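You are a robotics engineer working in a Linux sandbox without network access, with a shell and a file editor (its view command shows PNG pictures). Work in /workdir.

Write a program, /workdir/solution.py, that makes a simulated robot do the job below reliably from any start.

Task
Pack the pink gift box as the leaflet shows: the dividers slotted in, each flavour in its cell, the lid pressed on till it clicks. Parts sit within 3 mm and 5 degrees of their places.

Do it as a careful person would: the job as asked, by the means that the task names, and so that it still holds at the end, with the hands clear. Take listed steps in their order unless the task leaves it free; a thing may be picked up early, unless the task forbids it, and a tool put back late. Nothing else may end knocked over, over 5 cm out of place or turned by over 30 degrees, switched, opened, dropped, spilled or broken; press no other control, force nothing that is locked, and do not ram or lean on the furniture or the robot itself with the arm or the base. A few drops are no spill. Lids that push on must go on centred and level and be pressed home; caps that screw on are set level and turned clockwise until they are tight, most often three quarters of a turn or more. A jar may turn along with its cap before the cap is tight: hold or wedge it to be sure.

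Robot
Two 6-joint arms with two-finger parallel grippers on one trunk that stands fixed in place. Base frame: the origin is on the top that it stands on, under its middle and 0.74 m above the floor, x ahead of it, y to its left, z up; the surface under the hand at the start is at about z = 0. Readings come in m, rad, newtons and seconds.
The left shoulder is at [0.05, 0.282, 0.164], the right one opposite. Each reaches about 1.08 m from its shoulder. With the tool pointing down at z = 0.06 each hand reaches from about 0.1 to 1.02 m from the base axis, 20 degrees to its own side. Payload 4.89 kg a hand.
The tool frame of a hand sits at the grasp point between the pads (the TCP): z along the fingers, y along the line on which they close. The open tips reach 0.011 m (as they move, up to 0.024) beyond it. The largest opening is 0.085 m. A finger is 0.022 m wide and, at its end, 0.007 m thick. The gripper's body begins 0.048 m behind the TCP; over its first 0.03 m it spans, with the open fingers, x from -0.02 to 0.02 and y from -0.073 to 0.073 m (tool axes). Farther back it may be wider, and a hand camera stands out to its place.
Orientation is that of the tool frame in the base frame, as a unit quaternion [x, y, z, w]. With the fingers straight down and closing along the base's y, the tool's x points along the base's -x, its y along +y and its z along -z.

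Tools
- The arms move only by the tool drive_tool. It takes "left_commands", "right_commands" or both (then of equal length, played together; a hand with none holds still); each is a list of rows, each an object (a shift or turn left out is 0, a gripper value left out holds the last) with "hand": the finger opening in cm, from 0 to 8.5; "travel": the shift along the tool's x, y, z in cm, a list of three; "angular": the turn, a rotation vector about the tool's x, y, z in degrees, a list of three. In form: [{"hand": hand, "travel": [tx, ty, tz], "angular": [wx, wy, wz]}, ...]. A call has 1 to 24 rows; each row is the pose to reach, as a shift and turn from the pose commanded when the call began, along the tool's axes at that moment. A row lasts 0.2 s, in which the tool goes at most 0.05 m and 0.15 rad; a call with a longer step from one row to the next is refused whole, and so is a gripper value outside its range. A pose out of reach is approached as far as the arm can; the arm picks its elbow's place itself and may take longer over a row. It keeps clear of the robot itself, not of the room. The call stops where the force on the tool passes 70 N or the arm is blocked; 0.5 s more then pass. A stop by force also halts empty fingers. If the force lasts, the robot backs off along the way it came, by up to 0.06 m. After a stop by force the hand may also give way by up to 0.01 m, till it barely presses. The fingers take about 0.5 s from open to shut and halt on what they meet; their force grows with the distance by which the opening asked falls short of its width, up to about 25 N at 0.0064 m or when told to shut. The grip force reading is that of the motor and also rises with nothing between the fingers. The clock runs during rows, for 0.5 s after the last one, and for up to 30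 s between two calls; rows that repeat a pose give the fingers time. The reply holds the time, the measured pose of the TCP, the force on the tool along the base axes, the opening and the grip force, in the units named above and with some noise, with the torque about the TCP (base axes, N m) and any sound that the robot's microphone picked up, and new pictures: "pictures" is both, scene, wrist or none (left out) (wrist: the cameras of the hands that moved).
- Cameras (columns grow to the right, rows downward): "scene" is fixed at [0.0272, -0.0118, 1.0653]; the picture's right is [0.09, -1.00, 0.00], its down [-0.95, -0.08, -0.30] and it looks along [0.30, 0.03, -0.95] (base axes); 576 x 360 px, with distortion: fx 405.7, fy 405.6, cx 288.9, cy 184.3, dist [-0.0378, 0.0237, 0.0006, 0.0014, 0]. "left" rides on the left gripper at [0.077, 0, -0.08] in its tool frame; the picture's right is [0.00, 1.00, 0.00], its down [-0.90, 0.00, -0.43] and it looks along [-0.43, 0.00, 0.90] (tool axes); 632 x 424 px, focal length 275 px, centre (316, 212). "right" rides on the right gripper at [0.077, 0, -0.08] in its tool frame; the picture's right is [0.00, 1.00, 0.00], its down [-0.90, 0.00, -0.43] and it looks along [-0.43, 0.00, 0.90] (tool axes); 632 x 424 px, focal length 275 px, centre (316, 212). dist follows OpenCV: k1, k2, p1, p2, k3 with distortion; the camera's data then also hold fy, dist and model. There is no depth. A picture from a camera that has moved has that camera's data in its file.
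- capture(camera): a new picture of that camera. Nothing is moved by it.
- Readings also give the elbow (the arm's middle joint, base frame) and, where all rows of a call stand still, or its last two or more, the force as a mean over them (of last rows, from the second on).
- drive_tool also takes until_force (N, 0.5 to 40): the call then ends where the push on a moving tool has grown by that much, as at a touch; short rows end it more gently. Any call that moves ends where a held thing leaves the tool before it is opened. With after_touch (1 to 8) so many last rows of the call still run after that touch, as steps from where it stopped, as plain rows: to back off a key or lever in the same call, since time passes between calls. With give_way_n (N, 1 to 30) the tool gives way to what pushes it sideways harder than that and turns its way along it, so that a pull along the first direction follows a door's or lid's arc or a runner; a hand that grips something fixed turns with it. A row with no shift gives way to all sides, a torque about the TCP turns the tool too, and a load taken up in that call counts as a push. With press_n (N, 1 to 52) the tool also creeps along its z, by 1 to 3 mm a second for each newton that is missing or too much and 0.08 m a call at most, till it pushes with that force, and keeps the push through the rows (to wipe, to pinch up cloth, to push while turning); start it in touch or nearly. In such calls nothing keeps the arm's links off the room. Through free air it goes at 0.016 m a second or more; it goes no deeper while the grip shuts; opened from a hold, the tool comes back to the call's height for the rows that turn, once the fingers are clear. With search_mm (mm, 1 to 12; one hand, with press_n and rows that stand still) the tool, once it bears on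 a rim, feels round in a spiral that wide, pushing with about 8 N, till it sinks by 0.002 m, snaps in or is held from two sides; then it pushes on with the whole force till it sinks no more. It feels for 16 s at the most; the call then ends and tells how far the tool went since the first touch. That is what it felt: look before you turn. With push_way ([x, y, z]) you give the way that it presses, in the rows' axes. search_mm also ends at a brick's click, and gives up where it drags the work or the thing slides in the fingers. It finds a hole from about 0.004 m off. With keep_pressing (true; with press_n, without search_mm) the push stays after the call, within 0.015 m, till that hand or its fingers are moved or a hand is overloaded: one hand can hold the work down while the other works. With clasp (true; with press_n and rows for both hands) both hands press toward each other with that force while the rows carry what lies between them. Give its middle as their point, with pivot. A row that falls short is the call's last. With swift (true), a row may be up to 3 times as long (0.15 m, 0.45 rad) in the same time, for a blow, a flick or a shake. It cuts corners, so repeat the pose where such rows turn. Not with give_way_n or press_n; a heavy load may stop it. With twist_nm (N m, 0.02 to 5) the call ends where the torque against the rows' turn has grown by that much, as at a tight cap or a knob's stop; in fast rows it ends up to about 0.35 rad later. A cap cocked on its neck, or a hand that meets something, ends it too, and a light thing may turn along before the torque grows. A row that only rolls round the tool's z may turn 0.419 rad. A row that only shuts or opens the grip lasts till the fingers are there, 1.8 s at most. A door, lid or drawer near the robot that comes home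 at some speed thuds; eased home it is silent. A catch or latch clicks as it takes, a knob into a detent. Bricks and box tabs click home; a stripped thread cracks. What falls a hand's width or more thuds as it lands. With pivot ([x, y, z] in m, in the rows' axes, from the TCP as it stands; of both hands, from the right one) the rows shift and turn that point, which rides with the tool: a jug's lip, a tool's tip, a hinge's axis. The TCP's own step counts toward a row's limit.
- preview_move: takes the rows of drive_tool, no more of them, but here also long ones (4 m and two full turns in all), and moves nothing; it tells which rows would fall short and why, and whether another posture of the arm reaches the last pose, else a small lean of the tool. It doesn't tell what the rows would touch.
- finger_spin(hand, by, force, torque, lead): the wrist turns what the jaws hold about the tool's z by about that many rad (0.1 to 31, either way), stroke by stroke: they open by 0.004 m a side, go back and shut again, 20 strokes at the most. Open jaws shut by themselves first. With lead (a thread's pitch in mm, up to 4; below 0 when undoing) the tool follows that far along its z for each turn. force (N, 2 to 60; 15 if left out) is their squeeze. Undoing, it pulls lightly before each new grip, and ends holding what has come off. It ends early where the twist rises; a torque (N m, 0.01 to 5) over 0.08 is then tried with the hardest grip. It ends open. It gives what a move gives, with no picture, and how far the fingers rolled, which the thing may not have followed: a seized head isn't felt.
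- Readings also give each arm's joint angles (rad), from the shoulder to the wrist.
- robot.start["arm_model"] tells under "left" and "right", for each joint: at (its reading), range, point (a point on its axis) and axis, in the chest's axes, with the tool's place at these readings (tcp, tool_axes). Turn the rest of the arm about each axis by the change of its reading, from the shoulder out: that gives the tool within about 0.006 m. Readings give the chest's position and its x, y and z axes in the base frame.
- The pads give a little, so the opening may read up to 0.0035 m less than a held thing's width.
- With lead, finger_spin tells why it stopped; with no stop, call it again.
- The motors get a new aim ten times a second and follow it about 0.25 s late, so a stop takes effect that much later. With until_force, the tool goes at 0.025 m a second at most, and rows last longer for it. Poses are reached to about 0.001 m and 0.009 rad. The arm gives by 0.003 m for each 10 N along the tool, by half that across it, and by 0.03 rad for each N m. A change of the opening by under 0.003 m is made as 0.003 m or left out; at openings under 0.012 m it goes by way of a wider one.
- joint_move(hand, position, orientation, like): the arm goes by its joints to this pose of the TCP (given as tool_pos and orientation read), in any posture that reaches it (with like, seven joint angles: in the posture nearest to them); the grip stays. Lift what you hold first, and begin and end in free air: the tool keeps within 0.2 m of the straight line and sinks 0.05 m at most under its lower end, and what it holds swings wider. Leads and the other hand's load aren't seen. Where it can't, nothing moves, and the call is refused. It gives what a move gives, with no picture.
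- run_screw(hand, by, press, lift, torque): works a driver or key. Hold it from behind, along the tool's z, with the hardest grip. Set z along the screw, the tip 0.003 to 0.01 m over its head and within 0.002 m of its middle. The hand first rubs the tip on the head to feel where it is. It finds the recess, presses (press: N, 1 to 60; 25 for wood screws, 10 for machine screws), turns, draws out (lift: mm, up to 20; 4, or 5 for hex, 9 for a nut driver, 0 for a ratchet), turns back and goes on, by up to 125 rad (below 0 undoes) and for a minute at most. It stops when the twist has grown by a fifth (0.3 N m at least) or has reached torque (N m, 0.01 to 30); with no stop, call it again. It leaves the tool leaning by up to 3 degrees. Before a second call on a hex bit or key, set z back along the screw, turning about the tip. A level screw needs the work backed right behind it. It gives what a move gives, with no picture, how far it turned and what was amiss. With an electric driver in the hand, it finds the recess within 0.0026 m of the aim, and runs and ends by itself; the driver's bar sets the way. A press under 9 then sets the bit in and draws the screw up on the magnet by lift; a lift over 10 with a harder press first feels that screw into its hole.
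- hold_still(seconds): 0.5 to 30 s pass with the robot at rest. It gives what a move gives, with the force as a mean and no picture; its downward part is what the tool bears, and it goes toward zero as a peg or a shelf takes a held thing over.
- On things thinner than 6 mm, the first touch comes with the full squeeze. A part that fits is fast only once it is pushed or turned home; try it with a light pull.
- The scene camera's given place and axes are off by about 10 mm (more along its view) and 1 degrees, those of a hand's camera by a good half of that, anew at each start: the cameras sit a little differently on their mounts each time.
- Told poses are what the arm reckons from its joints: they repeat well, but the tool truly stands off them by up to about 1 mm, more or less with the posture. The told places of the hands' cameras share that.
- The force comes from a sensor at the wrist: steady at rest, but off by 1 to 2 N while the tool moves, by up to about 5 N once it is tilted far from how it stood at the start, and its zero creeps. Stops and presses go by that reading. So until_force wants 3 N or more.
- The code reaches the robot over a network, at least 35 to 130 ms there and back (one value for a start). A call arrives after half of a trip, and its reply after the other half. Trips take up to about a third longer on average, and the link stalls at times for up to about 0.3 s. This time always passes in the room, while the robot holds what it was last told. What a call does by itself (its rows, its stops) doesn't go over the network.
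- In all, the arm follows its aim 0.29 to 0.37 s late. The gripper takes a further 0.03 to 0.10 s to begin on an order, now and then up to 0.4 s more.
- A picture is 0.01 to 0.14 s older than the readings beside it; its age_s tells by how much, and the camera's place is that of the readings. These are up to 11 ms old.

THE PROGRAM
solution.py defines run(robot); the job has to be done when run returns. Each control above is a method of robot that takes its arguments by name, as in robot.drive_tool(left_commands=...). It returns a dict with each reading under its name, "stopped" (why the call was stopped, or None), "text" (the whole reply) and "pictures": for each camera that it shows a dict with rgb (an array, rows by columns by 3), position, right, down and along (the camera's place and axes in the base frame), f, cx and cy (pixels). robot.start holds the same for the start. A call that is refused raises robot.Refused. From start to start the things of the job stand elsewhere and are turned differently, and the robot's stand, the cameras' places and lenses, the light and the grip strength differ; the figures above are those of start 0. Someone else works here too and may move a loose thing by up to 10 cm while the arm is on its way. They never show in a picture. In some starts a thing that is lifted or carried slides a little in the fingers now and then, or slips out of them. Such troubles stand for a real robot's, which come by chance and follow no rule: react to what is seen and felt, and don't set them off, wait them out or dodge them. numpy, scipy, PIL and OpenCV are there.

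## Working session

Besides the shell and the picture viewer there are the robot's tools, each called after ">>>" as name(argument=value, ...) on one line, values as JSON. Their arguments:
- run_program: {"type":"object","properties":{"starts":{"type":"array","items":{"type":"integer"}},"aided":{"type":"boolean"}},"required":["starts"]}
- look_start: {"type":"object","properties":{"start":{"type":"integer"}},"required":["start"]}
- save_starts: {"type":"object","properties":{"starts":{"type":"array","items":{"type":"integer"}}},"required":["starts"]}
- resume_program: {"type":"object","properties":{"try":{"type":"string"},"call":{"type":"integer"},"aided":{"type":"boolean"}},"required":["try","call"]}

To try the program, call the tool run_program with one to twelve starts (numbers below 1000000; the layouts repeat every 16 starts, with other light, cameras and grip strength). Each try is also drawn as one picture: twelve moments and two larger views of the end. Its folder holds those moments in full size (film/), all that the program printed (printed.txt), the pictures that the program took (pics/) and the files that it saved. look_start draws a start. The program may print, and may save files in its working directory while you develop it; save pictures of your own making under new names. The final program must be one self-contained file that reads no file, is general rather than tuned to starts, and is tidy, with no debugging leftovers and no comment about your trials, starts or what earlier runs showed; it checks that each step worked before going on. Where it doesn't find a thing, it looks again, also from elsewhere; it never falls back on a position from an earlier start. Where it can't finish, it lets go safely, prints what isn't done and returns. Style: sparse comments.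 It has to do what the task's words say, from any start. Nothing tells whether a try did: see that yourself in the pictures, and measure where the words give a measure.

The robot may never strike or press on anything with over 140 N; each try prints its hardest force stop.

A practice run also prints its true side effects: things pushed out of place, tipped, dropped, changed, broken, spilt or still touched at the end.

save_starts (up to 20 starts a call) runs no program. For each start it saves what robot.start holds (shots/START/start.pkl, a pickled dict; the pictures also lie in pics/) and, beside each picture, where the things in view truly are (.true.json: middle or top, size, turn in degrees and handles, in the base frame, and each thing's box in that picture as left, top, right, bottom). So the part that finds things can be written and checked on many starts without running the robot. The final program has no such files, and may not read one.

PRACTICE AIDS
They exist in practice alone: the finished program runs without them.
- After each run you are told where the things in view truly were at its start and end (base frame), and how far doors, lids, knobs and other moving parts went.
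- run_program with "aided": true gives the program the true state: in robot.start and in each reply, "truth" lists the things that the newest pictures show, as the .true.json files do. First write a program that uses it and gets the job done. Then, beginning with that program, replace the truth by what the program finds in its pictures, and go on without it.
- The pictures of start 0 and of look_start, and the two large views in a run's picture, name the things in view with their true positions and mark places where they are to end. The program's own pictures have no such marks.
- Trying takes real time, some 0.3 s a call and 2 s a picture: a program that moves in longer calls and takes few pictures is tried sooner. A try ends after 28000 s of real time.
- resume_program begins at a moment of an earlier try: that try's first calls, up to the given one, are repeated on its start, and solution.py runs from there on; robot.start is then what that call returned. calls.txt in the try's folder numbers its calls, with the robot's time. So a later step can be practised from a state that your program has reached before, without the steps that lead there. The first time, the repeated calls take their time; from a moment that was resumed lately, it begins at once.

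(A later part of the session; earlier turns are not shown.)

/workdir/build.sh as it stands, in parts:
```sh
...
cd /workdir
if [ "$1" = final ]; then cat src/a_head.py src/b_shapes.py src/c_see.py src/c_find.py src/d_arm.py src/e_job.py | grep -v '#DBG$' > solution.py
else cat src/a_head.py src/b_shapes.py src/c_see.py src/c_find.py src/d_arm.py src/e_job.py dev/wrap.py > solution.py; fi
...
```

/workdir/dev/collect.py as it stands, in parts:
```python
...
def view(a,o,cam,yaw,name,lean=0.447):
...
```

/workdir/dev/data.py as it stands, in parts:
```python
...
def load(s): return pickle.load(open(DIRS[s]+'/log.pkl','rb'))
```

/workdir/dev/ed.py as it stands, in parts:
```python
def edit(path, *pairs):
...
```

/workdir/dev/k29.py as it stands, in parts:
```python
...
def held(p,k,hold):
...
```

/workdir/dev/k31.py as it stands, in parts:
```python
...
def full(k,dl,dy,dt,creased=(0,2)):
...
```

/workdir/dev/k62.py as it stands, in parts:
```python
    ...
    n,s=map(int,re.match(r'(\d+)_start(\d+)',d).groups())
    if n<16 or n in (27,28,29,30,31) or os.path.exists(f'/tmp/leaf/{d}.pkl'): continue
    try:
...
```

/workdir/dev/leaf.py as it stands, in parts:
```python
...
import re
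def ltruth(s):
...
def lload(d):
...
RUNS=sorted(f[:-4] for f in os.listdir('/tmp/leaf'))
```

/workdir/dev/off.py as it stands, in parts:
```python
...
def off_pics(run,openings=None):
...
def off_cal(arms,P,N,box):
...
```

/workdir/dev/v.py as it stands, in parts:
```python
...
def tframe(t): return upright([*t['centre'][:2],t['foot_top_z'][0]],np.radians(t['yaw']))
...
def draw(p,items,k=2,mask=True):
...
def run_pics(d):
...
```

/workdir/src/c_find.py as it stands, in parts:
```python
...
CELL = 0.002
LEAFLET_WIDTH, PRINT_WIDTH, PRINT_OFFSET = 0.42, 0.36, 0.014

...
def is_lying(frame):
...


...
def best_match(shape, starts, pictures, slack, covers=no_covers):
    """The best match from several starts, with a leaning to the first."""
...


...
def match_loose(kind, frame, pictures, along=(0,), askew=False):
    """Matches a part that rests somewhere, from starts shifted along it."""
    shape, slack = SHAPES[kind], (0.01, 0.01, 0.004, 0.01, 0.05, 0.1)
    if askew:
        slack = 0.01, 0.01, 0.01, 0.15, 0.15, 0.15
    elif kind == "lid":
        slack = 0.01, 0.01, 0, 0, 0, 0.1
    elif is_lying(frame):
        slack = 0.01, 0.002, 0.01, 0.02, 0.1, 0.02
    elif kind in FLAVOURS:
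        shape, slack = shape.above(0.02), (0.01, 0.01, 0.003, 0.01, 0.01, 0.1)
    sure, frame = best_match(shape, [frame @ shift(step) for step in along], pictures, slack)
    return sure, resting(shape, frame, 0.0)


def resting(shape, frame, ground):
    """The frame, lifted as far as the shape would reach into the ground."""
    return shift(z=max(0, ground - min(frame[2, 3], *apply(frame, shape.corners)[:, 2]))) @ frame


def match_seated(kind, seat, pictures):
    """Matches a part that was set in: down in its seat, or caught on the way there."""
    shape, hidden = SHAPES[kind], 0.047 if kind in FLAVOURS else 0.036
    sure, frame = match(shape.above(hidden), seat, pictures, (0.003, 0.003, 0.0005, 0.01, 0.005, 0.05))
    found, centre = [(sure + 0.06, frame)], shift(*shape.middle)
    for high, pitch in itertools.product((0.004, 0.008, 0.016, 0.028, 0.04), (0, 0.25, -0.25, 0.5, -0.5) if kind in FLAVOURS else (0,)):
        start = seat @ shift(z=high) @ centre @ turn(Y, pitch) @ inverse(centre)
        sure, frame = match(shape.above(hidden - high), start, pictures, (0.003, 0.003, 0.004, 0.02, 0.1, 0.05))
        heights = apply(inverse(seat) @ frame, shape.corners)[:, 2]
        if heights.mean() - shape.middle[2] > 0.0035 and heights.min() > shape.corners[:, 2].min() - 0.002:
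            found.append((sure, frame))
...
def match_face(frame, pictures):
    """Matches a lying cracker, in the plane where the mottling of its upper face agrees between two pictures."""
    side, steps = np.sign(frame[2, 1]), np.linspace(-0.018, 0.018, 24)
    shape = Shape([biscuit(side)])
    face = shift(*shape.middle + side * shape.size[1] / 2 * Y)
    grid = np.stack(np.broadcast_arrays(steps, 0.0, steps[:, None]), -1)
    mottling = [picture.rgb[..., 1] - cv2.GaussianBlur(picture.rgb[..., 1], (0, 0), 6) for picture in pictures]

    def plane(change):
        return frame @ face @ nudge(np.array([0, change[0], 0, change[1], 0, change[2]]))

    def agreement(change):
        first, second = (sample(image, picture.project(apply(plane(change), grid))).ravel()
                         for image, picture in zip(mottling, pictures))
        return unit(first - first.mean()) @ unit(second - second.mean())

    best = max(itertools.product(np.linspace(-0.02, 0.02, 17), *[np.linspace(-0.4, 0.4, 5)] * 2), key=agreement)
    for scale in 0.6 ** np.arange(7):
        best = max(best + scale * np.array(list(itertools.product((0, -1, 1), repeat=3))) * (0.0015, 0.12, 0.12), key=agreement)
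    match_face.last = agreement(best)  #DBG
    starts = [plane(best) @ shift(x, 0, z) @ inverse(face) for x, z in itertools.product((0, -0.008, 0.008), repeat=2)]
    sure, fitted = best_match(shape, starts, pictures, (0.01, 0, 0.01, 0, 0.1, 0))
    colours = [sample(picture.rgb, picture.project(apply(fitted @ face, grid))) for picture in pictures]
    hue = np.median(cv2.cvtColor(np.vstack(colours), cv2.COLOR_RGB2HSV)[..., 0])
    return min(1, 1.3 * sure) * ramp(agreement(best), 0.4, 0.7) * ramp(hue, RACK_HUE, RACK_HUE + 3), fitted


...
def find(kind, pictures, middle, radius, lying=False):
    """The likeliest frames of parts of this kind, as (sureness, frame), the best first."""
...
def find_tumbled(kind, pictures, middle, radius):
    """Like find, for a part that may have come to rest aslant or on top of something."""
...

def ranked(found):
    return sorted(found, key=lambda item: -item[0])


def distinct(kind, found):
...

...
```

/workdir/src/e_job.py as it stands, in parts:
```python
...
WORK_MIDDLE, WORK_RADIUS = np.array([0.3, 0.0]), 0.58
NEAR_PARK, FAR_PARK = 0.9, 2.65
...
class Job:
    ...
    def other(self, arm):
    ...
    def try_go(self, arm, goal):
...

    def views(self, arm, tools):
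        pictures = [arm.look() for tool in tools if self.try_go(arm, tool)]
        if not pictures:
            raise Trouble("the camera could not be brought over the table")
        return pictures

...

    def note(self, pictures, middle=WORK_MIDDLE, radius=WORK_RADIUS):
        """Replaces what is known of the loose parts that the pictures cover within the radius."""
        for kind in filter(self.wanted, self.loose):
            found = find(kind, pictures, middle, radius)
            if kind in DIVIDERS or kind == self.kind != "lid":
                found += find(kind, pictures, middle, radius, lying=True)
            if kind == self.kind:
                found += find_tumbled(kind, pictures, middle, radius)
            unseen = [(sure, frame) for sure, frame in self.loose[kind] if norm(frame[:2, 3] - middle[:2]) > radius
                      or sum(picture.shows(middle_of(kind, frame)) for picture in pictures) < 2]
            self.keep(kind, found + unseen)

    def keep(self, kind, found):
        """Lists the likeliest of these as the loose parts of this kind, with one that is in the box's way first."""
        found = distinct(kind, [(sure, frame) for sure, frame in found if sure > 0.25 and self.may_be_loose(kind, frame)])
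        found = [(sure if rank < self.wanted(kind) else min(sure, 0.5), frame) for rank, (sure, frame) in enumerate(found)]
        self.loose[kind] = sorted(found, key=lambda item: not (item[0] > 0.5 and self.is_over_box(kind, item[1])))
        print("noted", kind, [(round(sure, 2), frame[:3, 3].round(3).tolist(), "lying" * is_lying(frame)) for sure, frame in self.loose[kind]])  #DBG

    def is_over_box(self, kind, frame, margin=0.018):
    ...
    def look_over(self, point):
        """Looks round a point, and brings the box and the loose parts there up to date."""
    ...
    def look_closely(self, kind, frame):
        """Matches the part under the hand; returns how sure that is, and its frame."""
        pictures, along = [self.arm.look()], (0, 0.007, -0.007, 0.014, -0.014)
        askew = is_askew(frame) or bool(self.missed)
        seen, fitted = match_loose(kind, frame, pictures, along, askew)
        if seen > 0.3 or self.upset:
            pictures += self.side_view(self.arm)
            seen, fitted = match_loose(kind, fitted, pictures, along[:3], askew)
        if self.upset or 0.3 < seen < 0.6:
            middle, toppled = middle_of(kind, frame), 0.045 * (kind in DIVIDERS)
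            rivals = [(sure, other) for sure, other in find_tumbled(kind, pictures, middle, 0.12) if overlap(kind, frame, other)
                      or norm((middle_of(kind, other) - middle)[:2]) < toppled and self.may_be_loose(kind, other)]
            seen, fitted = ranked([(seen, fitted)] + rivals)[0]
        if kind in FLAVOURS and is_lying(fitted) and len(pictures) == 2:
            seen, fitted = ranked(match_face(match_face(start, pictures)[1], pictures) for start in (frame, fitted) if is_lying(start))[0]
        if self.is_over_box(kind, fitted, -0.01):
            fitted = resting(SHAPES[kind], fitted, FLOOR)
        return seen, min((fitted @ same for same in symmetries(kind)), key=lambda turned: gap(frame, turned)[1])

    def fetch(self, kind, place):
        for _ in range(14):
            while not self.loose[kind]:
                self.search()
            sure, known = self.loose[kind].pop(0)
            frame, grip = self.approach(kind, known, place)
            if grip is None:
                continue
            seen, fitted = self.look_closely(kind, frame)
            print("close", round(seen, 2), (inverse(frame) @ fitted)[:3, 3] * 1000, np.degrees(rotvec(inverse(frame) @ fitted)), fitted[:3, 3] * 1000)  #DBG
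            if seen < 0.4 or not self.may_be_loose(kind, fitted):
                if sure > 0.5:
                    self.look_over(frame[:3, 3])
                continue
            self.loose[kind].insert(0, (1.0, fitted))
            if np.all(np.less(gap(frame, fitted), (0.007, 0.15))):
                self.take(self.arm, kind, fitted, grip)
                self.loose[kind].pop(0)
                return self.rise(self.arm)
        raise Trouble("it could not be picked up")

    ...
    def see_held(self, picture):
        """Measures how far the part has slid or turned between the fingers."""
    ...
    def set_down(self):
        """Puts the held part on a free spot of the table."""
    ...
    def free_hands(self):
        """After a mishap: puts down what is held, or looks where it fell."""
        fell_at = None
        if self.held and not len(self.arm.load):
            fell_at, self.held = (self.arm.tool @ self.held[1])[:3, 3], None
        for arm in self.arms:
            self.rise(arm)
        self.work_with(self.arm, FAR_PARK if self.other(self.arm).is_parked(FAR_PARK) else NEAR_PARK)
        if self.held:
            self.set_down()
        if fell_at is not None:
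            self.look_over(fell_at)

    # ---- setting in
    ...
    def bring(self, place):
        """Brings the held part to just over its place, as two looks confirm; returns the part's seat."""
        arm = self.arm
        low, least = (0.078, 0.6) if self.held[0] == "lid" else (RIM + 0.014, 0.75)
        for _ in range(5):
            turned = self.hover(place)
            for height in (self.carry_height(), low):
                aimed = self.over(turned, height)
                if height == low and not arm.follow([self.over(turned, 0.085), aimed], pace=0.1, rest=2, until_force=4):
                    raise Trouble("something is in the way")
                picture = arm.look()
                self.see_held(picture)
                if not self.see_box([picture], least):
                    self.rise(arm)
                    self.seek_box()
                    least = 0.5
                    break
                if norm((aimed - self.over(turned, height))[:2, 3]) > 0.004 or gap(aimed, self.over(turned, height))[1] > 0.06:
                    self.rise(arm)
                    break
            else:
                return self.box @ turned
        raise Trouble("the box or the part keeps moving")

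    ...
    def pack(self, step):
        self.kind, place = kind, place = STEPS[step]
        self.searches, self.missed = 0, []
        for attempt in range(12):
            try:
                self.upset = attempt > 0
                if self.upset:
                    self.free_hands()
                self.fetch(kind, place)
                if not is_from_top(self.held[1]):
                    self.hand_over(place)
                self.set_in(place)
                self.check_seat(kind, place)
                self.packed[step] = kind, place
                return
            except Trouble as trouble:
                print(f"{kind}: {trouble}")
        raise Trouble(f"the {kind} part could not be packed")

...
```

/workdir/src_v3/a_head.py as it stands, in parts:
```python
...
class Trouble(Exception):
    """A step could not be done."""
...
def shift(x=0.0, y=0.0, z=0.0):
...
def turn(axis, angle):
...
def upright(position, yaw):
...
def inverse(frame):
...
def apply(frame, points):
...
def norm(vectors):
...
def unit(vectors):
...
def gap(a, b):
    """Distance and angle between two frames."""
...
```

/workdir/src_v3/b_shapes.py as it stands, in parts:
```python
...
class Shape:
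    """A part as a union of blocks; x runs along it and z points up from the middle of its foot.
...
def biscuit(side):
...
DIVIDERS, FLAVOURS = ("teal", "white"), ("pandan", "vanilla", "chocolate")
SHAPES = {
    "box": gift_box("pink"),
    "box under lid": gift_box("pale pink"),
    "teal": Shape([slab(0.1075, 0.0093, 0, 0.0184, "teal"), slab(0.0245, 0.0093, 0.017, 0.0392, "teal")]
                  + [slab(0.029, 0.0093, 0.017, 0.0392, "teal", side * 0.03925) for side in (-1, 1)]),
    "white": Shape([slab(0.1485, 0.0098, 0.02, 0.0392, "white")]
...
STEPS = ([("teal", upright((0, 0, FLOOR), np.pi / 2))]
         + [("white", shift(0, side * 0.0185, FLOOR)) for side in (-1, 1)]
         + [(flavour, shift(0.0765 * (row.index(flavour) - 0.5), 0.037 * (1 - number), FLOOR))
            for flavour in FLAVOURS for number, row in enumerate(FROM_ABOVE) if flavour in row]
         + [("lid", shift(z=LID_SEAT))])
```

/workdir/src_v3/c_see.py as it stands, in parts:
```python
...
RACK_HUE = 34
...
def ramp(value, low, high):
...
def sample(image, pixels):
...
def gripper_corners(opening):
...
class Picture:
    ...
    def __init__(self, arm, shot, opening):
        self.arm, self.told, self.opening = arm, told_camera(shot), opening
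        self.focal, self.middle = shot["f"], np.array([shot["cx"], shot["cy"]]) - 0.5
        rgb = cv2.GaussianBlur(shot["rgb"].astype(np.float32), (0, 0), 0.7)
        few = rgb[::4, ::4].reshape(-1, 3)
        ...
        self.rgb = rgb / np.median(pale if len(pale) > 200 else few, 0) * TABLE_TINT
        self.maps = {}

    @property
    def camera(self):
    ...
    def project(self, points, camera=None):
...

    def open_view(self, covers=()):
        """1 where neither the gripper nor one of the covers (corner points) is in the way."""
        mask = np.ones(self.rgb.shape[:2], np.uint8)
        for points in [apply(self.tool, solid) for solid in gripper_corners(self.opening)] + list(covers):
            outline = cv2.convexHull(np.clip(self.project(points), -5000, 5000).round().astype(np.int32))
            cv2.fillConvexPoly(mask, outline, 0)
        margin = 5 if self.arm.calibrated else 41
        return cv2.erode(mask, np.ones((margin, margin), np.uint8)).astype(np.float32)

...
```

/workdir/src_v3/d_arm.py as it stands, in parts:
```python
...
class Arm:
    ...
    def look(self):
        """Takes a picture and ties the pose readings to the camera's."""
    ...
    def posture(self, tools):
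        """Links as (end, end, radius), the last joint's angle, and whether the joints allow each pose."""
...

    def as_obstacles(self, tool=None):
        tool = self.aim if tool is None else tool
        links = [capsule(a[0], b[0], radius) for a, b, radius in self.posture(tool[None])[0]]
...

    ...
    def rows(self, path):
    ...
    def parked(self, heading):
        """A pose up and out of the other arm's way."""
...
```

```bash
cd /workdir/dev && cat > k75.py <<'EOF'
from leaf import *
def stats(P,pts):
    cols=[]
    for p in P:
        px=p.project(pts); m=sample(p.open_view(),px)>0.99
        if m.mean()>0.8: cols.append(sample(p.rgb,px)[m])
    if not cols: return None
    h=cv2.cvtColor(np.vstack(cols)[None].astype(np.float32),cv2.COLOR_RGB2HSV)[0]
    return np.median(h,0)
g=np.stack(np.meshgrid(np.linspace(-.018,.018,12),np.linspace(-.018,.018,12)),-1).reshape(-1,2)
R=[]
for d in RUNS[::2]:
    P,c,s=lload(d); T=[t for t in ltruth(s) if t['name']=='divider rack']
    if not T: continue
    F=tframe(T[0])
    for side in ('left','right'):
        S=[p for p in P if p.survey and p.arm.side==side]
        for x in (-0.055,0.055):
            v=stats(S,apply(F,np.c_[g[:,0]+x,g[:,1]+0.02,np.full(len(g),0.01)]))
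            if v is not None and v[1]>0.35: R.append(v)
R=np.array(R); print('rack',len(R)); print(np.percentile(R,[0,5,25,50,75,95,100],axis=0).round(2))
C=[]
for d in sorted(os.listdir('/workdir/runs')):
    if d[:3] not in('020','021','019','023','024','025') or not os.path.exists(f'/workdir/runs/{d}/log.pkl'): continue
    P=run_pics(d); rows=[]
    for p in P:
        if p.told[2,3]<0.3: continue
        for t in p.log['truth'] or []:
            if 'filled cracker' in t['name'] and t['foot_top_z'][1]<0.024:
                v=stats([p],np.c_[g+t['centre'][:2],np.full(len(g),0.021)])
                if v is not None: rows.append(v)
    if rows: rows=np.array(rows); print(d,len(rows),np.percentile(rows,[0,10,50,100],axis=0).T.round(2).tolist()); C+=list(rows)
    del P
print(np.percentile(C,[0,5,25,50,75,95,100],axis=0).round(2))
EOF
timeout 570 python k75.py
```

```text
rack 80
[[31.23  0.46  0.72]
 [32.    0.47  0.74]
 [33.3   0.49  0.8 ]
 [33.99  0.5   0.83]
 [34.52  0.51  0.88]
 [35.4   0.53  0.92]
 [36.24  0.56  0.93]]
019_start15 9 [[38.56, 39.07, 39.37, 39.88], [0.54, 0.54, 0.56, 0.57], [0.93, 0.95, 1.0, 1.09]]
019_start21 14 [[38.76, 38.94, 39.16, 39.39], [0.54, 0.54, 0.55, 0.57], [1.03, 1.1, 1.17, 1.19]]
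020_start1 4 [[37.94, 38.2, 38.79, 39.11], [0.52, 0.52, 0.54, 0.57], [0.92, 0.96, 1.09, 1.18]]
020_start12 15 [[39.26, 39.35, 39.54, 39.96], [0.53, 0.53, 0.54, 0.56], [0.97, 0.97, 1.06, 1.17]]
020_start15 3 [[38.68, 38.74, 38.95, 39.0], [0.56, 0.56, 0.57, 0.57], [0.92, 0.93, 0.96, 1.1]]
021_start12 9 [[38.97, 39.37, 39.8, 39.99], [0.53, 0.54, 0.55, 0.57], [0.92, 0.98, 1.18, 1.25]]
023_start33 3 [[39.18, 39.28, 39.69, 40.07], [0.54, 0.54, 0.55, 0.58], [1.08, 1.11, 1.23, 1.24]]
[[37.94  0.52  0.92]
 [38.75  0.53  0.93]
 [39.14  0.54  1.01]
 [39.38  0.55  1.08]
 [39.66  0.56  1.17]
 [39.93  0.57  1.22]
 [40.07  0.58  1.25]]
```

```bash
cd /workdir/dev && sed -i 's/if p.told\[2,3\]<0.3: continue/if p.told[2,3]>0.3 or p.log["held"]: continue/; s/^for d in RUNS\[::2\]:/for d in RUNS[:3]:/' k75.py && timeout 570 python k75.py | tail -18; cat > k76.py <<'EOF'
from off import *
arms,P,N=off_pics('033_start92'); off_cal(arms,P,N,upright((0.316,0.074,0),np.pi/2))
g=np.stack(np.meshgrid(np.linspace(-.018,.018,12),np.linspace(-.018,.018,12)),-1).reshape(-1,2)
H=[]
for n in N[66:200]:
    p=P[n]
    for c in ((0.193,-0.27),(0.2,-0.17),(0.22,-0.22)):
        px=p.project(np.c_[g+c,np.full(len(g),0.02)]); m=sample(p.open_view(),px)>0.99
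        if m.mean()>0.8:
            h=np.median(cv2.cvtColor(sample(p.rgb,px)[m][None],cv2.COLOR_RGB2HSV)[0],0)
            if h[1]>0.35: H.append([p.told[2,3]>0.3,h[0]])
H=np.array(H)
for k in (0,1): print(k,np.percentile(H[H[:,0]==k,1],[0,10,50,90,100]))
EOF
python k76.py
```

```text
 [33.78  0.5   0.81]
 [34.27  0.52  0.9 ]
 [34.91  0.52  0.91]
 [34.97  0.52  0.91]]
019_start21 6 [[39.28, 39.29, 39.32, 39.66], [0.53, 0.53, 0.54, 0.55], [1.18, 1.24, 1.33, 1.49]]
020_start1 269 [[37.83, 38.28, 39.26, 46.49], [0.45, 0.52, 0.54, 0.59], [0.86, 0.89, 1.06, 1.37]]
020_start12 201 [[39.07, 39.55, 39.87, 41.73], [0.51, 0.51, 0.54, 0.58], [0.89, 0.97, 1.09, 1.37]]
020_start15 57 [[37.36, 38.23, 39.09, 40.56], [0.53, 0.54, 0.56, 0.61], [0.85, 0.93, 1.12, 1.19]]
020_start6 6 [[39.64, 39.87, 40.19, 40.59], [0.51, 0.51, 0.53, 0.54], [1.05, 1.08, 1.16, 1.21]]
021_start12 32 [[36.41, 36.96, 39.11, 39.78], [0.55, 0.56, 0.59, 0.62], [0.69, 0.82, 0.98, 1.2]]
023_start33 2 [[38.74, 38.77, 38.89, 39.04], [0.59, 0.59, 0.59, 0.59], [0.97, 0.97, 0.98, 0.99]]
[[36.41  0.45  0.69]
 [38.21  0.51  0.89]
 [39.09  0.53  0.98]
 [39.48  0.55  1.08]
 [39.83  0.56  1.16]
 [40.58  0.59  1.25]
 [46.49  0.62  1.49]]
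left 0.9947557520338216 [317.66  74.42] [ 5.23 -1.6   1.68] [-0.04  0.72 -0.4 ]
right 0.9849870458769976 [314.87  73.65] [-2.29  4.29 -2.37] [ 0.58 -0.03  0.59]
0 [30.54 31.28 32.08 35.24 36.2 ]
1 [31.79 32.41 33.58 35.87 36.08]
```

```bash
cd /workdir && cp -r src src_v4 && cd dev && python - <<'EOF'
from ed import *
edit('c_see.py',
('''        self.maps = {}

''','''        self.maps, self.unblocked = {}, np.ones(rgb.shape[:2], np.uint8)

'''),
('''    def open_view(self, covers=()):
        """1 where neither the gripper nor one of the covers (corner points) is in the way."""
        mask = np.ones(self.rgb.shape[:2], np.uint8)
        for points in [apply(self.tool, solid) for solid in gripper_corners(self.opening)] + list(covers):
            outline = cv2.convexHull(np.clip(self.project(points), -5000, 5000).round().astype(np.int32))
            cv2.fillConvexPoly(mask, outline, 0)
''','''    def blot(self, mask, points):
        cv2.fillConvexPoly(mask, cv2.convexHull(np.clip(self.project(points), -5000, 5000).round().astype(np.int32)), 0)

    def block_out(self, links):
        """Leaves out what these links of an arm, each (end, end, radius), hide."""
        ball = unit(np.random.default_rng(0).normal(size=(80, 3)))
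        for a, b, radius in links:
            for middle in np.linspace(a, b, 9):
                if apply(inverse(self.camera), middle)[2] > radius + 0.02:
                    self.blot(self.unblocked, middle + radius * ball)

    def open_view(self, covers=()):
        """1 where neither the robot nor one of the covers (corner points) is in the way."""
        mask = self.unblocked.copy()
        for points in [apply(self.tool, solid) for solid in gripper_corners(self.opening)] + list(covers):
            self.blot(mask, points)
'''))
edit('d_arm.py',
('''    def as_obstacles(self, tool=None):
''','''    def upper_links(self):
        """The shoulder, upper arm and elbow, without the margin that is kept in moving."""
        return [(a[0], b[0], 0.85 * radius) for a, b, radius in self.posture(self.aim[None])[0][1:4]]

    def as_obstacles(self, tool=None):
'''))
edit('e_job.py',
('''    def views(self, arm, tools):
        pictures = [arm.look() for tool in tools if self.try_go(arm, tool)]
''','''    def view(self, arm):
        picture = arm.look()
        picture.block_out(arm.upper_links() + self.other(arm).upper_links())
        return picture

    def views(self, arm, tools):
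        pictures = [self.view(arm) for tool in tools if self.try_go(arm, tool)]
'''))
EOF
cat > k77.py <<'EOF'
from leaf import *
class FakeRobot:
    class Refused(Exception): pass
    def __init__(s,start): s.start=start
start=pickle.load(open('/workdir/shots/12/start.pkl','rb'))
job=Job(FakeRobot(start)); A={a.side:a for a in job.arms}
def block_all(S):
    for p in S:
        a=A[p.arm.side]; o=job.other(a); a.aim=p.tool; o.aim=o.parked(NEAR_PARK); p.block_out(a.upper_links()+o.upper_links())
if __name__=='__main__':
    ims=[]
    for d in ('032_start76','024_start49'):
        P,c,s=lload(d); S=[p for p in P if p.survey][:8]; block_all(S)
        ims+=[draw(p,[],k=1) for p in S if p.unblocked.min()==0]
    ims=[cv2.resize(i,(474,318)) for i in ims][:12]
    while len(ims)%3: ims.append(ims[0]*0)
    cv2.imwrite('/tmp/a.png',np.vstack([np.hstack(ims[i:i+3]) for i in range(0,len(ims),3)])[...,::-1])
EOF
python k77.py
```

```text
(no output)
```

View /tmp/a.png

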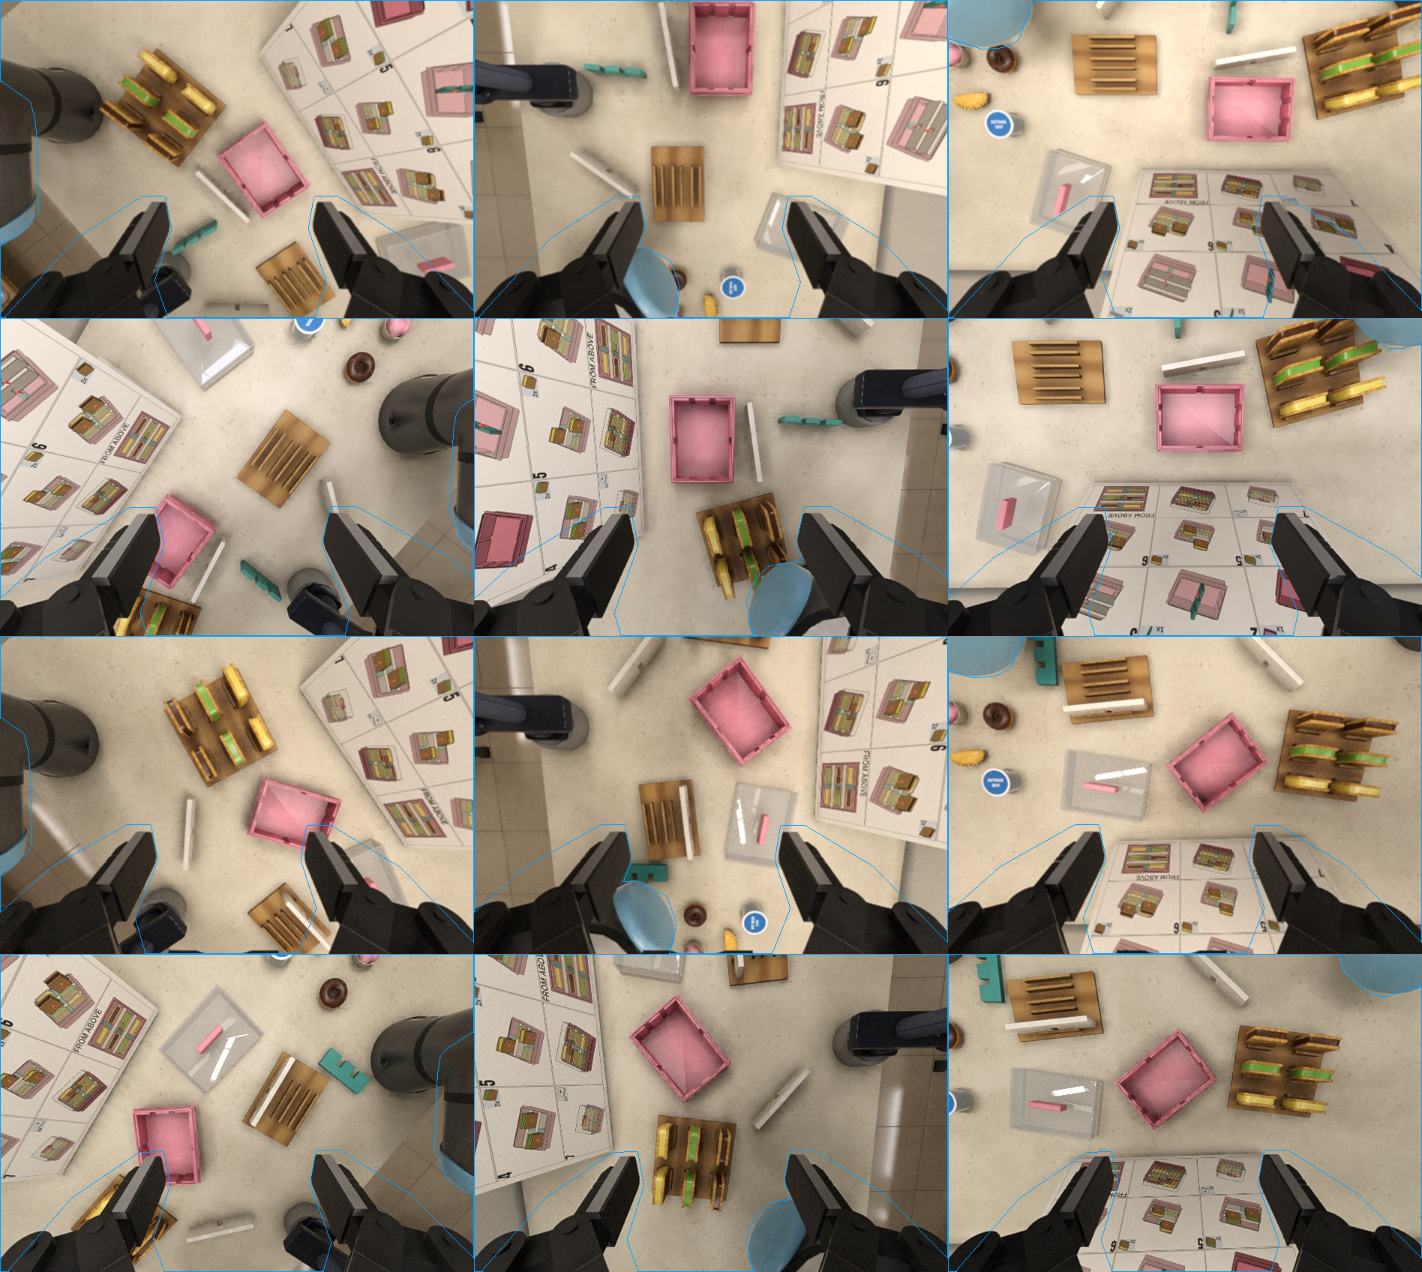

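```bash
cd /workdir/dev && python - <<'EOF'
from ed import *
edit('c_find.py',
('''    sure, frame = best_match(shape, [frame @ shift(step) for step in along], pictures, slack)
    return sure, resting(shape, frame, 0.0)
''','''    sure, frame = best_match(shape, [frame @ shift(step) for step in along], pictures, slack)
    if kind in FLAVOURS and is_lying(frame):
        sure *= 0.45 + 0.55 * ramp(face_hue(frame, pictures), RACK_HUE + 1, RACK_HUE + 4)
    return sure, resting(shape, frame, 0.0)


def upper_face(frame):
    """Where the middle of a lying cracker's upper face is in its own frame."""
    shape = SHAPES[FLAVOURS[0]]
    return shift(*shape.middle + np.sign(frame[2, 1]) * shape.size[1] / 2 * Y)


def face_hue(frame, pictures):
    """The hue of a lying cracker's upper face; that of a wooden rack is redder."""
    points = apply(frame @ upper_face(frame), FACE_GRID)
    views = [(picture, picture.project(points)) for picture in pictures]
    colours = np.vstack([sample(picture.rgb, pixels)[sample(picture.open_view(), pixels) > 0.99] for picture, pixels in views])
    return np.median(cv2.cvtColor(colours[None], cv2.COLOR_RGB2HSV)[..., 0]) if len(colours) else 0.0
'''),
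('''    side, steps = np.sign(frame[2, 1]), np.linspace(-0.018, 0.018, 24)
    shape = Shape([biscuit(side)])
    face = shift(*shape.middle + side * shape.size[1] / 2 * Y)
    grid = np.stack(np.broadcast_arrays(steps, 0.0, steps[:, None]), -1)
''','''    shape, face = Shape([biscuit(np.sign(frame[2, 1]))]), upper_face(frame)
'''),
('picture.project(apply(plane(change), grid))','picture.project(apply(plane(change), FACE_GRID))'),
('''    colours = [sample(picture.rgb, picture.project(apply(fitted @ face, grid))) for picture in pictures]
    hue = np.median(cv2.cvtColor(np.vstack(colours), cv2.COLOR_RGB2HSV)[..., 0])
''','''    hue = face_hue(fitted, pictures)
'''),
('''LEAFLET_WIDTH, PRINT_WIDTH''','''FACE_GRID = np.mgrid[-1:1:24j, 0:1, -1:1:24j].T[:, 0] * 0.018
LEAFLET_WIDTH, PRINT_WIDTH'''),
('''def ranked(found):
''','''def find_caught(kind, seats, pictures):
    """Like find, for a cracker that fell into one of these cells and may stand there on a corner."""
    middle = SHAPES[kind].middle
    starts = [seat @ shift(*middle + 0.0185 * np.sin(2 * abs(pitch)) * Z) @ turn(Y, pitch) @ shift(*-middle)
              for seat in seats for pitch in np.arange(-2, 4) * np.pi / 12]
    found = [match_loose(kind, start, pictures, askew=True) for start in starts]
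    return [match_loose(kind, frame, pictures, askew=True) for _, frame in distinct(kind, found)]


def ranked(found):
'''))
edit('e_job.py',
('''            if kind == self.kind:
                found += find_tumbled(kind, pictures, middle, radius)
''','''            if kind == self.kind:
                found += self.find_fallen(kind, pictures, middle, radius)
'''),
('''    def note(self, pictures''','''    def find_fallen(self, kind, pictures, middle, radius):
        cells = [self.box @ place for step, (name, place) in enumerate(STEPS) if name in FLAVOURS and step not in self.packed]
        cells = [cell for cell in cells if kind in FLAVOURS and norm(cell[:2, 3] - middle[:2]) < radius]
        return find_tumbled(kind, pictures, middle, radius) + find_caught(kind, cells, pictures)

    def note(self, pictures'''),
('key=lambda item: not (item[0] > 0.5 and self.is_over_box(kind, item[1])))','key=lambda item: not (item[0] > 0.4 and self.is_over_box(kind, item[1])))'),
('for sure, other in find_tumbled(kind, pictures, middle, 0.12) if overlap','for sure, other in self.find_fallen(kind, pictures, middle, 0.12) if overlap'),
('''    def fetch(self, kind, place):
        for _ in range(14):
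''','''    def fetch(self, kind, place):
        looked = []
        for _ in range(14):
'''),
('''                if sure > 0.5:
                    self.look_over(frame[:3, 3])
''','''                if sure > 0.5 and all(gap(frame, other)[0] > 0.12 for other in looked):
                    looked.append(frame)
                    self.look_over(frame[:3, 3])
'''),
('''        """After a mishap: puts down what is held, or looks where it fell."""
        fell_at = None
        if self.held and not len(self.arm.load):
            fell_at, self.held = (self.arm.tool @ self.held[1])[:3, 3], None
''','''        """After a mishap: puts down what is held and returns the point to look round, the box or where the part fell."""
        point = None
        if self.held and not len(self.arm.load):
            point, self.held = (self.arm.tool @ self.held[1])[:3, 3], None
'''),
('''            self.set_down()
        if fell_at is not None:
            self.look_over(fell_at)
''','''            self.set_down()
            point = self.box[:3, 3]
        return point
'''),
('''                if self.upset:
                    self.free_hands()
''','''                point = self.free_hands() if self.upset else None
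                if point is not None:
                    self.look_over(point)
'''),
('''                picture = arm.look()
                self.see_held(picture)
''','''                picture, box = arm.look(), self.box
                self.see_held(picture)
'''),
('''                    least = 0.5
                    break
''','''                    least = 0.5
                    break
                if height == low and gap(box, self.box)[0] > 0.004:
                    raise Trouble("something in its way has moved the box")
'''))
EOF
python -c "
from v import *
print(FACE_GRID.shape, FACE_GRID[0,:2], FACE_GRID[1,0])"
sed -i 's/if n<16 or n in (27,28,29,30,31)/if n<19 or n in (27,28,29,30,31)/' k62.py; timeout 300 python k62.py | tail -3; cat > k78.py <<'EOF'
from k77 import *
for d in [r for r in RUNS if r[:3] in('026','032','033','024')][int(sys.argv[1])::2]:
    P,c,s=lload(d); S=[p for p in P if p.survey][:8]; res=[]
    for masked in (0,1):
        if masked: block_all(S)
        row=[]
        for kind,n in (('teal',1),('white',2),*((f,2) for f in FLAVOURS),('lid',1)):
            f=find(kind,S,WORK_MIDDLE,WORK_RADIUS)+(find(kind,S,WORK_MIDDLE,WORK_RADIUS,True) if kind in DIVIDERS else [])
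            f=[x[0] for x in distinct(kind,f)]+[0,0]
            row+=[f[n-1],f[n]]
        res.append(row)
    pickle.dump(res,open(f'/tmp/leaf_{d}.res','wb'))
    print('%-12s %2d'%(d,s%16),' '.join('%2.0f>%2.0f'%(99*a,99*b)+(' |' if i%2 else '') for i,(a,b) in enumerate(zip(*res))),flush=True)
EOF
export OMP_NUM_THREADS=1; (python k78.py 0 > /tmp/o0 2>&1 &  python k78.py 1 > /tmp/o1 2>&1; wait); cat /tmp/o0 /tmp/o1 | sort -k2n
```

```text
(24, 24, 3) [[-0.02  0.   -0.02]
 [-0.02  0.   -0.02]] [-0.02  0.   -0.02]
033_start96 lslslslslclclclcrsrsrsrsrcrcrcrc
033_start97 lslslslslclclclcrsrsrsrsrcrcrclc
033_start98 lslslslslclclclcrsrsrsrsrcrcrcrc
024_start48   0 71>50 37>40 | 76>76 52>52 | 80>80  0> 0 | 80>80  1> 1 | 79>79  1> 1 | 79>79  9> 9 |
026_start64   0 59>62 27>29 | 71>71 58>58 | 73>73  0> 0 | 68>68  4> 4 | 69>69  1> 1 | 82>82 11>11 |
032_start80   0 60>55 19>29 | 75>75 43>43 | 80>80  0> 0 | 79>79  7> 7 | 80>80  0> 0 | 92>92 14>14 |
033_start96   0 62>46 34>36 | 76>76 41>41 | 82>82  0> 0 | 80>80  4> 4 | 82>82  0> 0 | 90>90 16>16 |
024_start49   1 61>61 25>25 | 86>86 61>61 | 85>85  0> 0 | 79>79  1> 1 | 80>80  0> 0 | 96>96 12>12 |
026_start65   1 62>62 25>25 | 91>91 37>38 | 81>81  0> 0 | 79>79  3> 3 | 79>79  1> 8 | 90>90 11>11 |
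032_start81   1 63>63 28>28 | 86>86 51>51 | 87>87  0> 0 | 80>80  0> 0 | 82>82  0> 0 | 95>95 11>11 |
033_start97   1 70>69  0>27 | 88>88 40>40 | 84>84  0> 0 | 85>85  0> 0 | 79>79  0> 0 | 97>97 14>14 |
024_start50   2 78>78 13>13 | 90>90 52>52 | 77>77  0> 0 | 78>78  1> 1 | 61>61  0> 0 | 91>91 13>13 |
026_start66   2 72>72 18>18 | 73>73 53>53 | 79>79  0> 0 | 73>73  2> 2 | 73>73  0> 0 | 65>65  6> 6 |
032_start82   2 78>78 25>25 | 89>89 62>62 | 77>77  0> 0 | 74>74  1> 1 | 80>80  0> 0 | 98>98  5> 5 |
033_start98   2 83>83 25>25 | 92>92 52>52 | 80>80  0> 0 | 78>78  2> 2 | 68>68  0> 0 | 90>90  5> 5 |
024_start51   3 66>66  0> 0 | 78>78 58>58 | 83>83  0> 0 | 81>81  3> 3 | 79>79  0> 0 | 92>92  9> 9 |
026_start67   3 65>65  0> 0 | 85>85 39>39 | 84>84  0> 0 | 85>85  7> 7 | 77>77  1> 1 | 87>87  9> 9 |
032_start83   3 76>76  0> 0 | 84>84 65>65 | 78>78  0> 0 | 82>82  6> 6 | 73>73  0> 0 | 96>96 10>10 |
024_start52   4 75>75  8> 8 | 86>86 43>43 | 80>80  0> 0 | 73>73  1> 1 | 74>74  0> 0 | 83>83 19>19 |
026_start68   4 83>83 10>10 | 88>88 50>50 | 85>85  0> 0 | 79>79  3> 3 | 81>81  0> 0 | 97>97  5> 5 |
032_start84   4 78>78  8> 8 | 85>85 67>67 | 81>81  0> 0 | 76>76  3> 3 | 79>79  0> 0 | 86>86 18>18 |
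024_start53   5 74>74  0> 0 | 86>86 41>41 | 70>70  0> 0 | 75>75  1> 1 | 59>60  1> 1 | 95>95 10>10 |
026_start69   5 82>82 19>19 | 84>84 54>54 | 72>72  0> 0 | 76>76  0> 0 | 61>67  0> 0 | 91>91 11>11 |
032_start85   5 84>84  0> 0 | 89>89 58>58 | 76>76  0> 0 | 81>81  3> 3 | 50>60  1> 1 | 94>94 14>14 |
024_start54   6 93>93 40>40 | 89>89 44>44 | 77>77  0> 0 | 83>83  0> 0 | 79>79  0> 0 | 96>96 15>15 |
026_start70   6 73>73 31>31 | 84>84 46>46 | 51>51  0> 0 | 57>57  2> 2 | 49>49  0> 0 | 91>91 12>12 |
032_start86   6 84>84 37>37 | 89>89 48>48 | 79>79  0> 0 | 79>79  3> 3 | 77>77  0> 0 | 82>82 18>18 |
024_start55   7 88>88 10>10 | 92>92 54>54 | 81>81  0> 0 | 70>70  4> 4 | 78>78  0> 0 | 96>96 19>19 |
026_start71   7 83>83 12>12 | 91>91 43>43 | 86>86  0> 0 | 77>77  0> 0 | 83>83  0> 0 | 95>95 18>18 |
032_start87   7 79>79 10>10 | 85>85 50>50 | 79>79  0> 0 | 74>74  2> 2 | 81>81  1> 1 | 89>89 10>10 |
024_start56   8 81>81  7> 7 | 84>84 43>43 | 80>80  0> 0 | 75>75  1> 1 | 49>49  0> 0 | 78>78  4> 4 |
026_start72   8 79>79 22>22 | 89>89 49>49 | 78>78  0> 0 | 78>78  0> 0 | 59>59  0> 0 | 96>96 13>13 |
033_start88   8 85>85 22>22 | 90>90 43>42 | 82>82  0> 0 | 81>81  1> 1 | 70>70  0> 7 | 90>90 17>17 |
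024_start57   9 55>55 37>37 | 87>87 56>56 | 81>81  0> 0 | 84>84  6> 6 | 61>61  0> 0 | 97>97 10>10 |
026_start73   9 87>87 42>42 | 85>85 53>53 | 80>80  0> 0 | 84>84  6> 6 | 76>76  0> 0 | 72>72 12>12 |
033_start89   9 50>50 35>35 | 86>86 49>49 | 81>81  0> 0 | 79>79  4> 4 | 65>65  0>10 | 92>92 11>11 |
024_start58  10 88>88  9> 9 | 85>85 55>55 | 72>72  0> 0 | 75>75  0> 0 | 44>44  2> 2 | 92>92 16>16 |
026_start74  10 82>82  0> 0 | 86>86 43>43 | 82>82  0> 0 | 75>75  1> 1 | 48>48  0> 0 | 95>95  9> 9 |
033_start90  10 84>84 20>20 | 86>86 53>52 | 82>82  0> 0 | 77>77  2> 2 | 56>56  0> 0 | 92>92 14>14 |
024_start59  11 71>71 10>10 | 66>66 52>52 | 79>79  0> 0 | 73>73  0> 0 | 73>73  0> 0 | 77>77 10>10 |
026_start75  11 67>67 10>10 | 78>78 44>44 | 84>84  0> 0 | 74>74  4> 4 | 73>73  1> 1 | 94>94  9> 9 |
033_start91  11 81>81 23>23 | 85>85 44>44 | 84>84  0> 0 | 81>81  0> 0 | 81>81  0> 0 | 89>89 13>13 |
032_start76  12 62>62  7> 7 | 68>68 28>28 | 72>72  0> 0 | 70>70  8> 8 | 26>43  0> 0 | 73>73 10>10 |
033_start76  12 67>67  7> 7 | 71>71 28>26 | 72>72  0> 0 | 75>75  8> 8 | 27>46  1> 1 | 76>76 10>10 |
033_start92  12 70>70  6> 6 | 61>61 44>44 | 44>44  0> 0 | 55>55 10>10 | 19>43  0> 0 | 79>79  9> 9 |
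032_start77  13 86>86  7> 7 | 84>84 49>49 | 80>80  0> 0 | 79>79  3> 3 | 73>73  0> 0 | 94>94 22>22 |
033_start93  13 92>92  6> 6 | 83>83 45>45 | 81>81  0> 0 | 82>82  3> 3 | 71>71  2> 2 | 97>97 17>17 |
032_start78  14 77>77 20>20 | 83>83 52>52 | 57>57  0> 0 | 62>62  2> 2 | 51>51  0> 0 | 94>94  6> 6 |
033_start94  14 78>78 18>18 | 82>82 51>51 | 80>80  0> 0 | 80>80  2> 2 | 79>79  0> 0 | 92>92  9> 9 |
032_start79  15 82>82  0> 0 | 82>82 47>47 | 81>81  0> 0 | 79>79  3> 3 | 84>84  0> 0 | 98>98 12>12 |
033_start95  15 68>68  8> 8 | 75>75 49>49 | 79>79  0> 0 | 76>76  9> 9 | 82>82  0> 0 | 62>62 10>10 |
```

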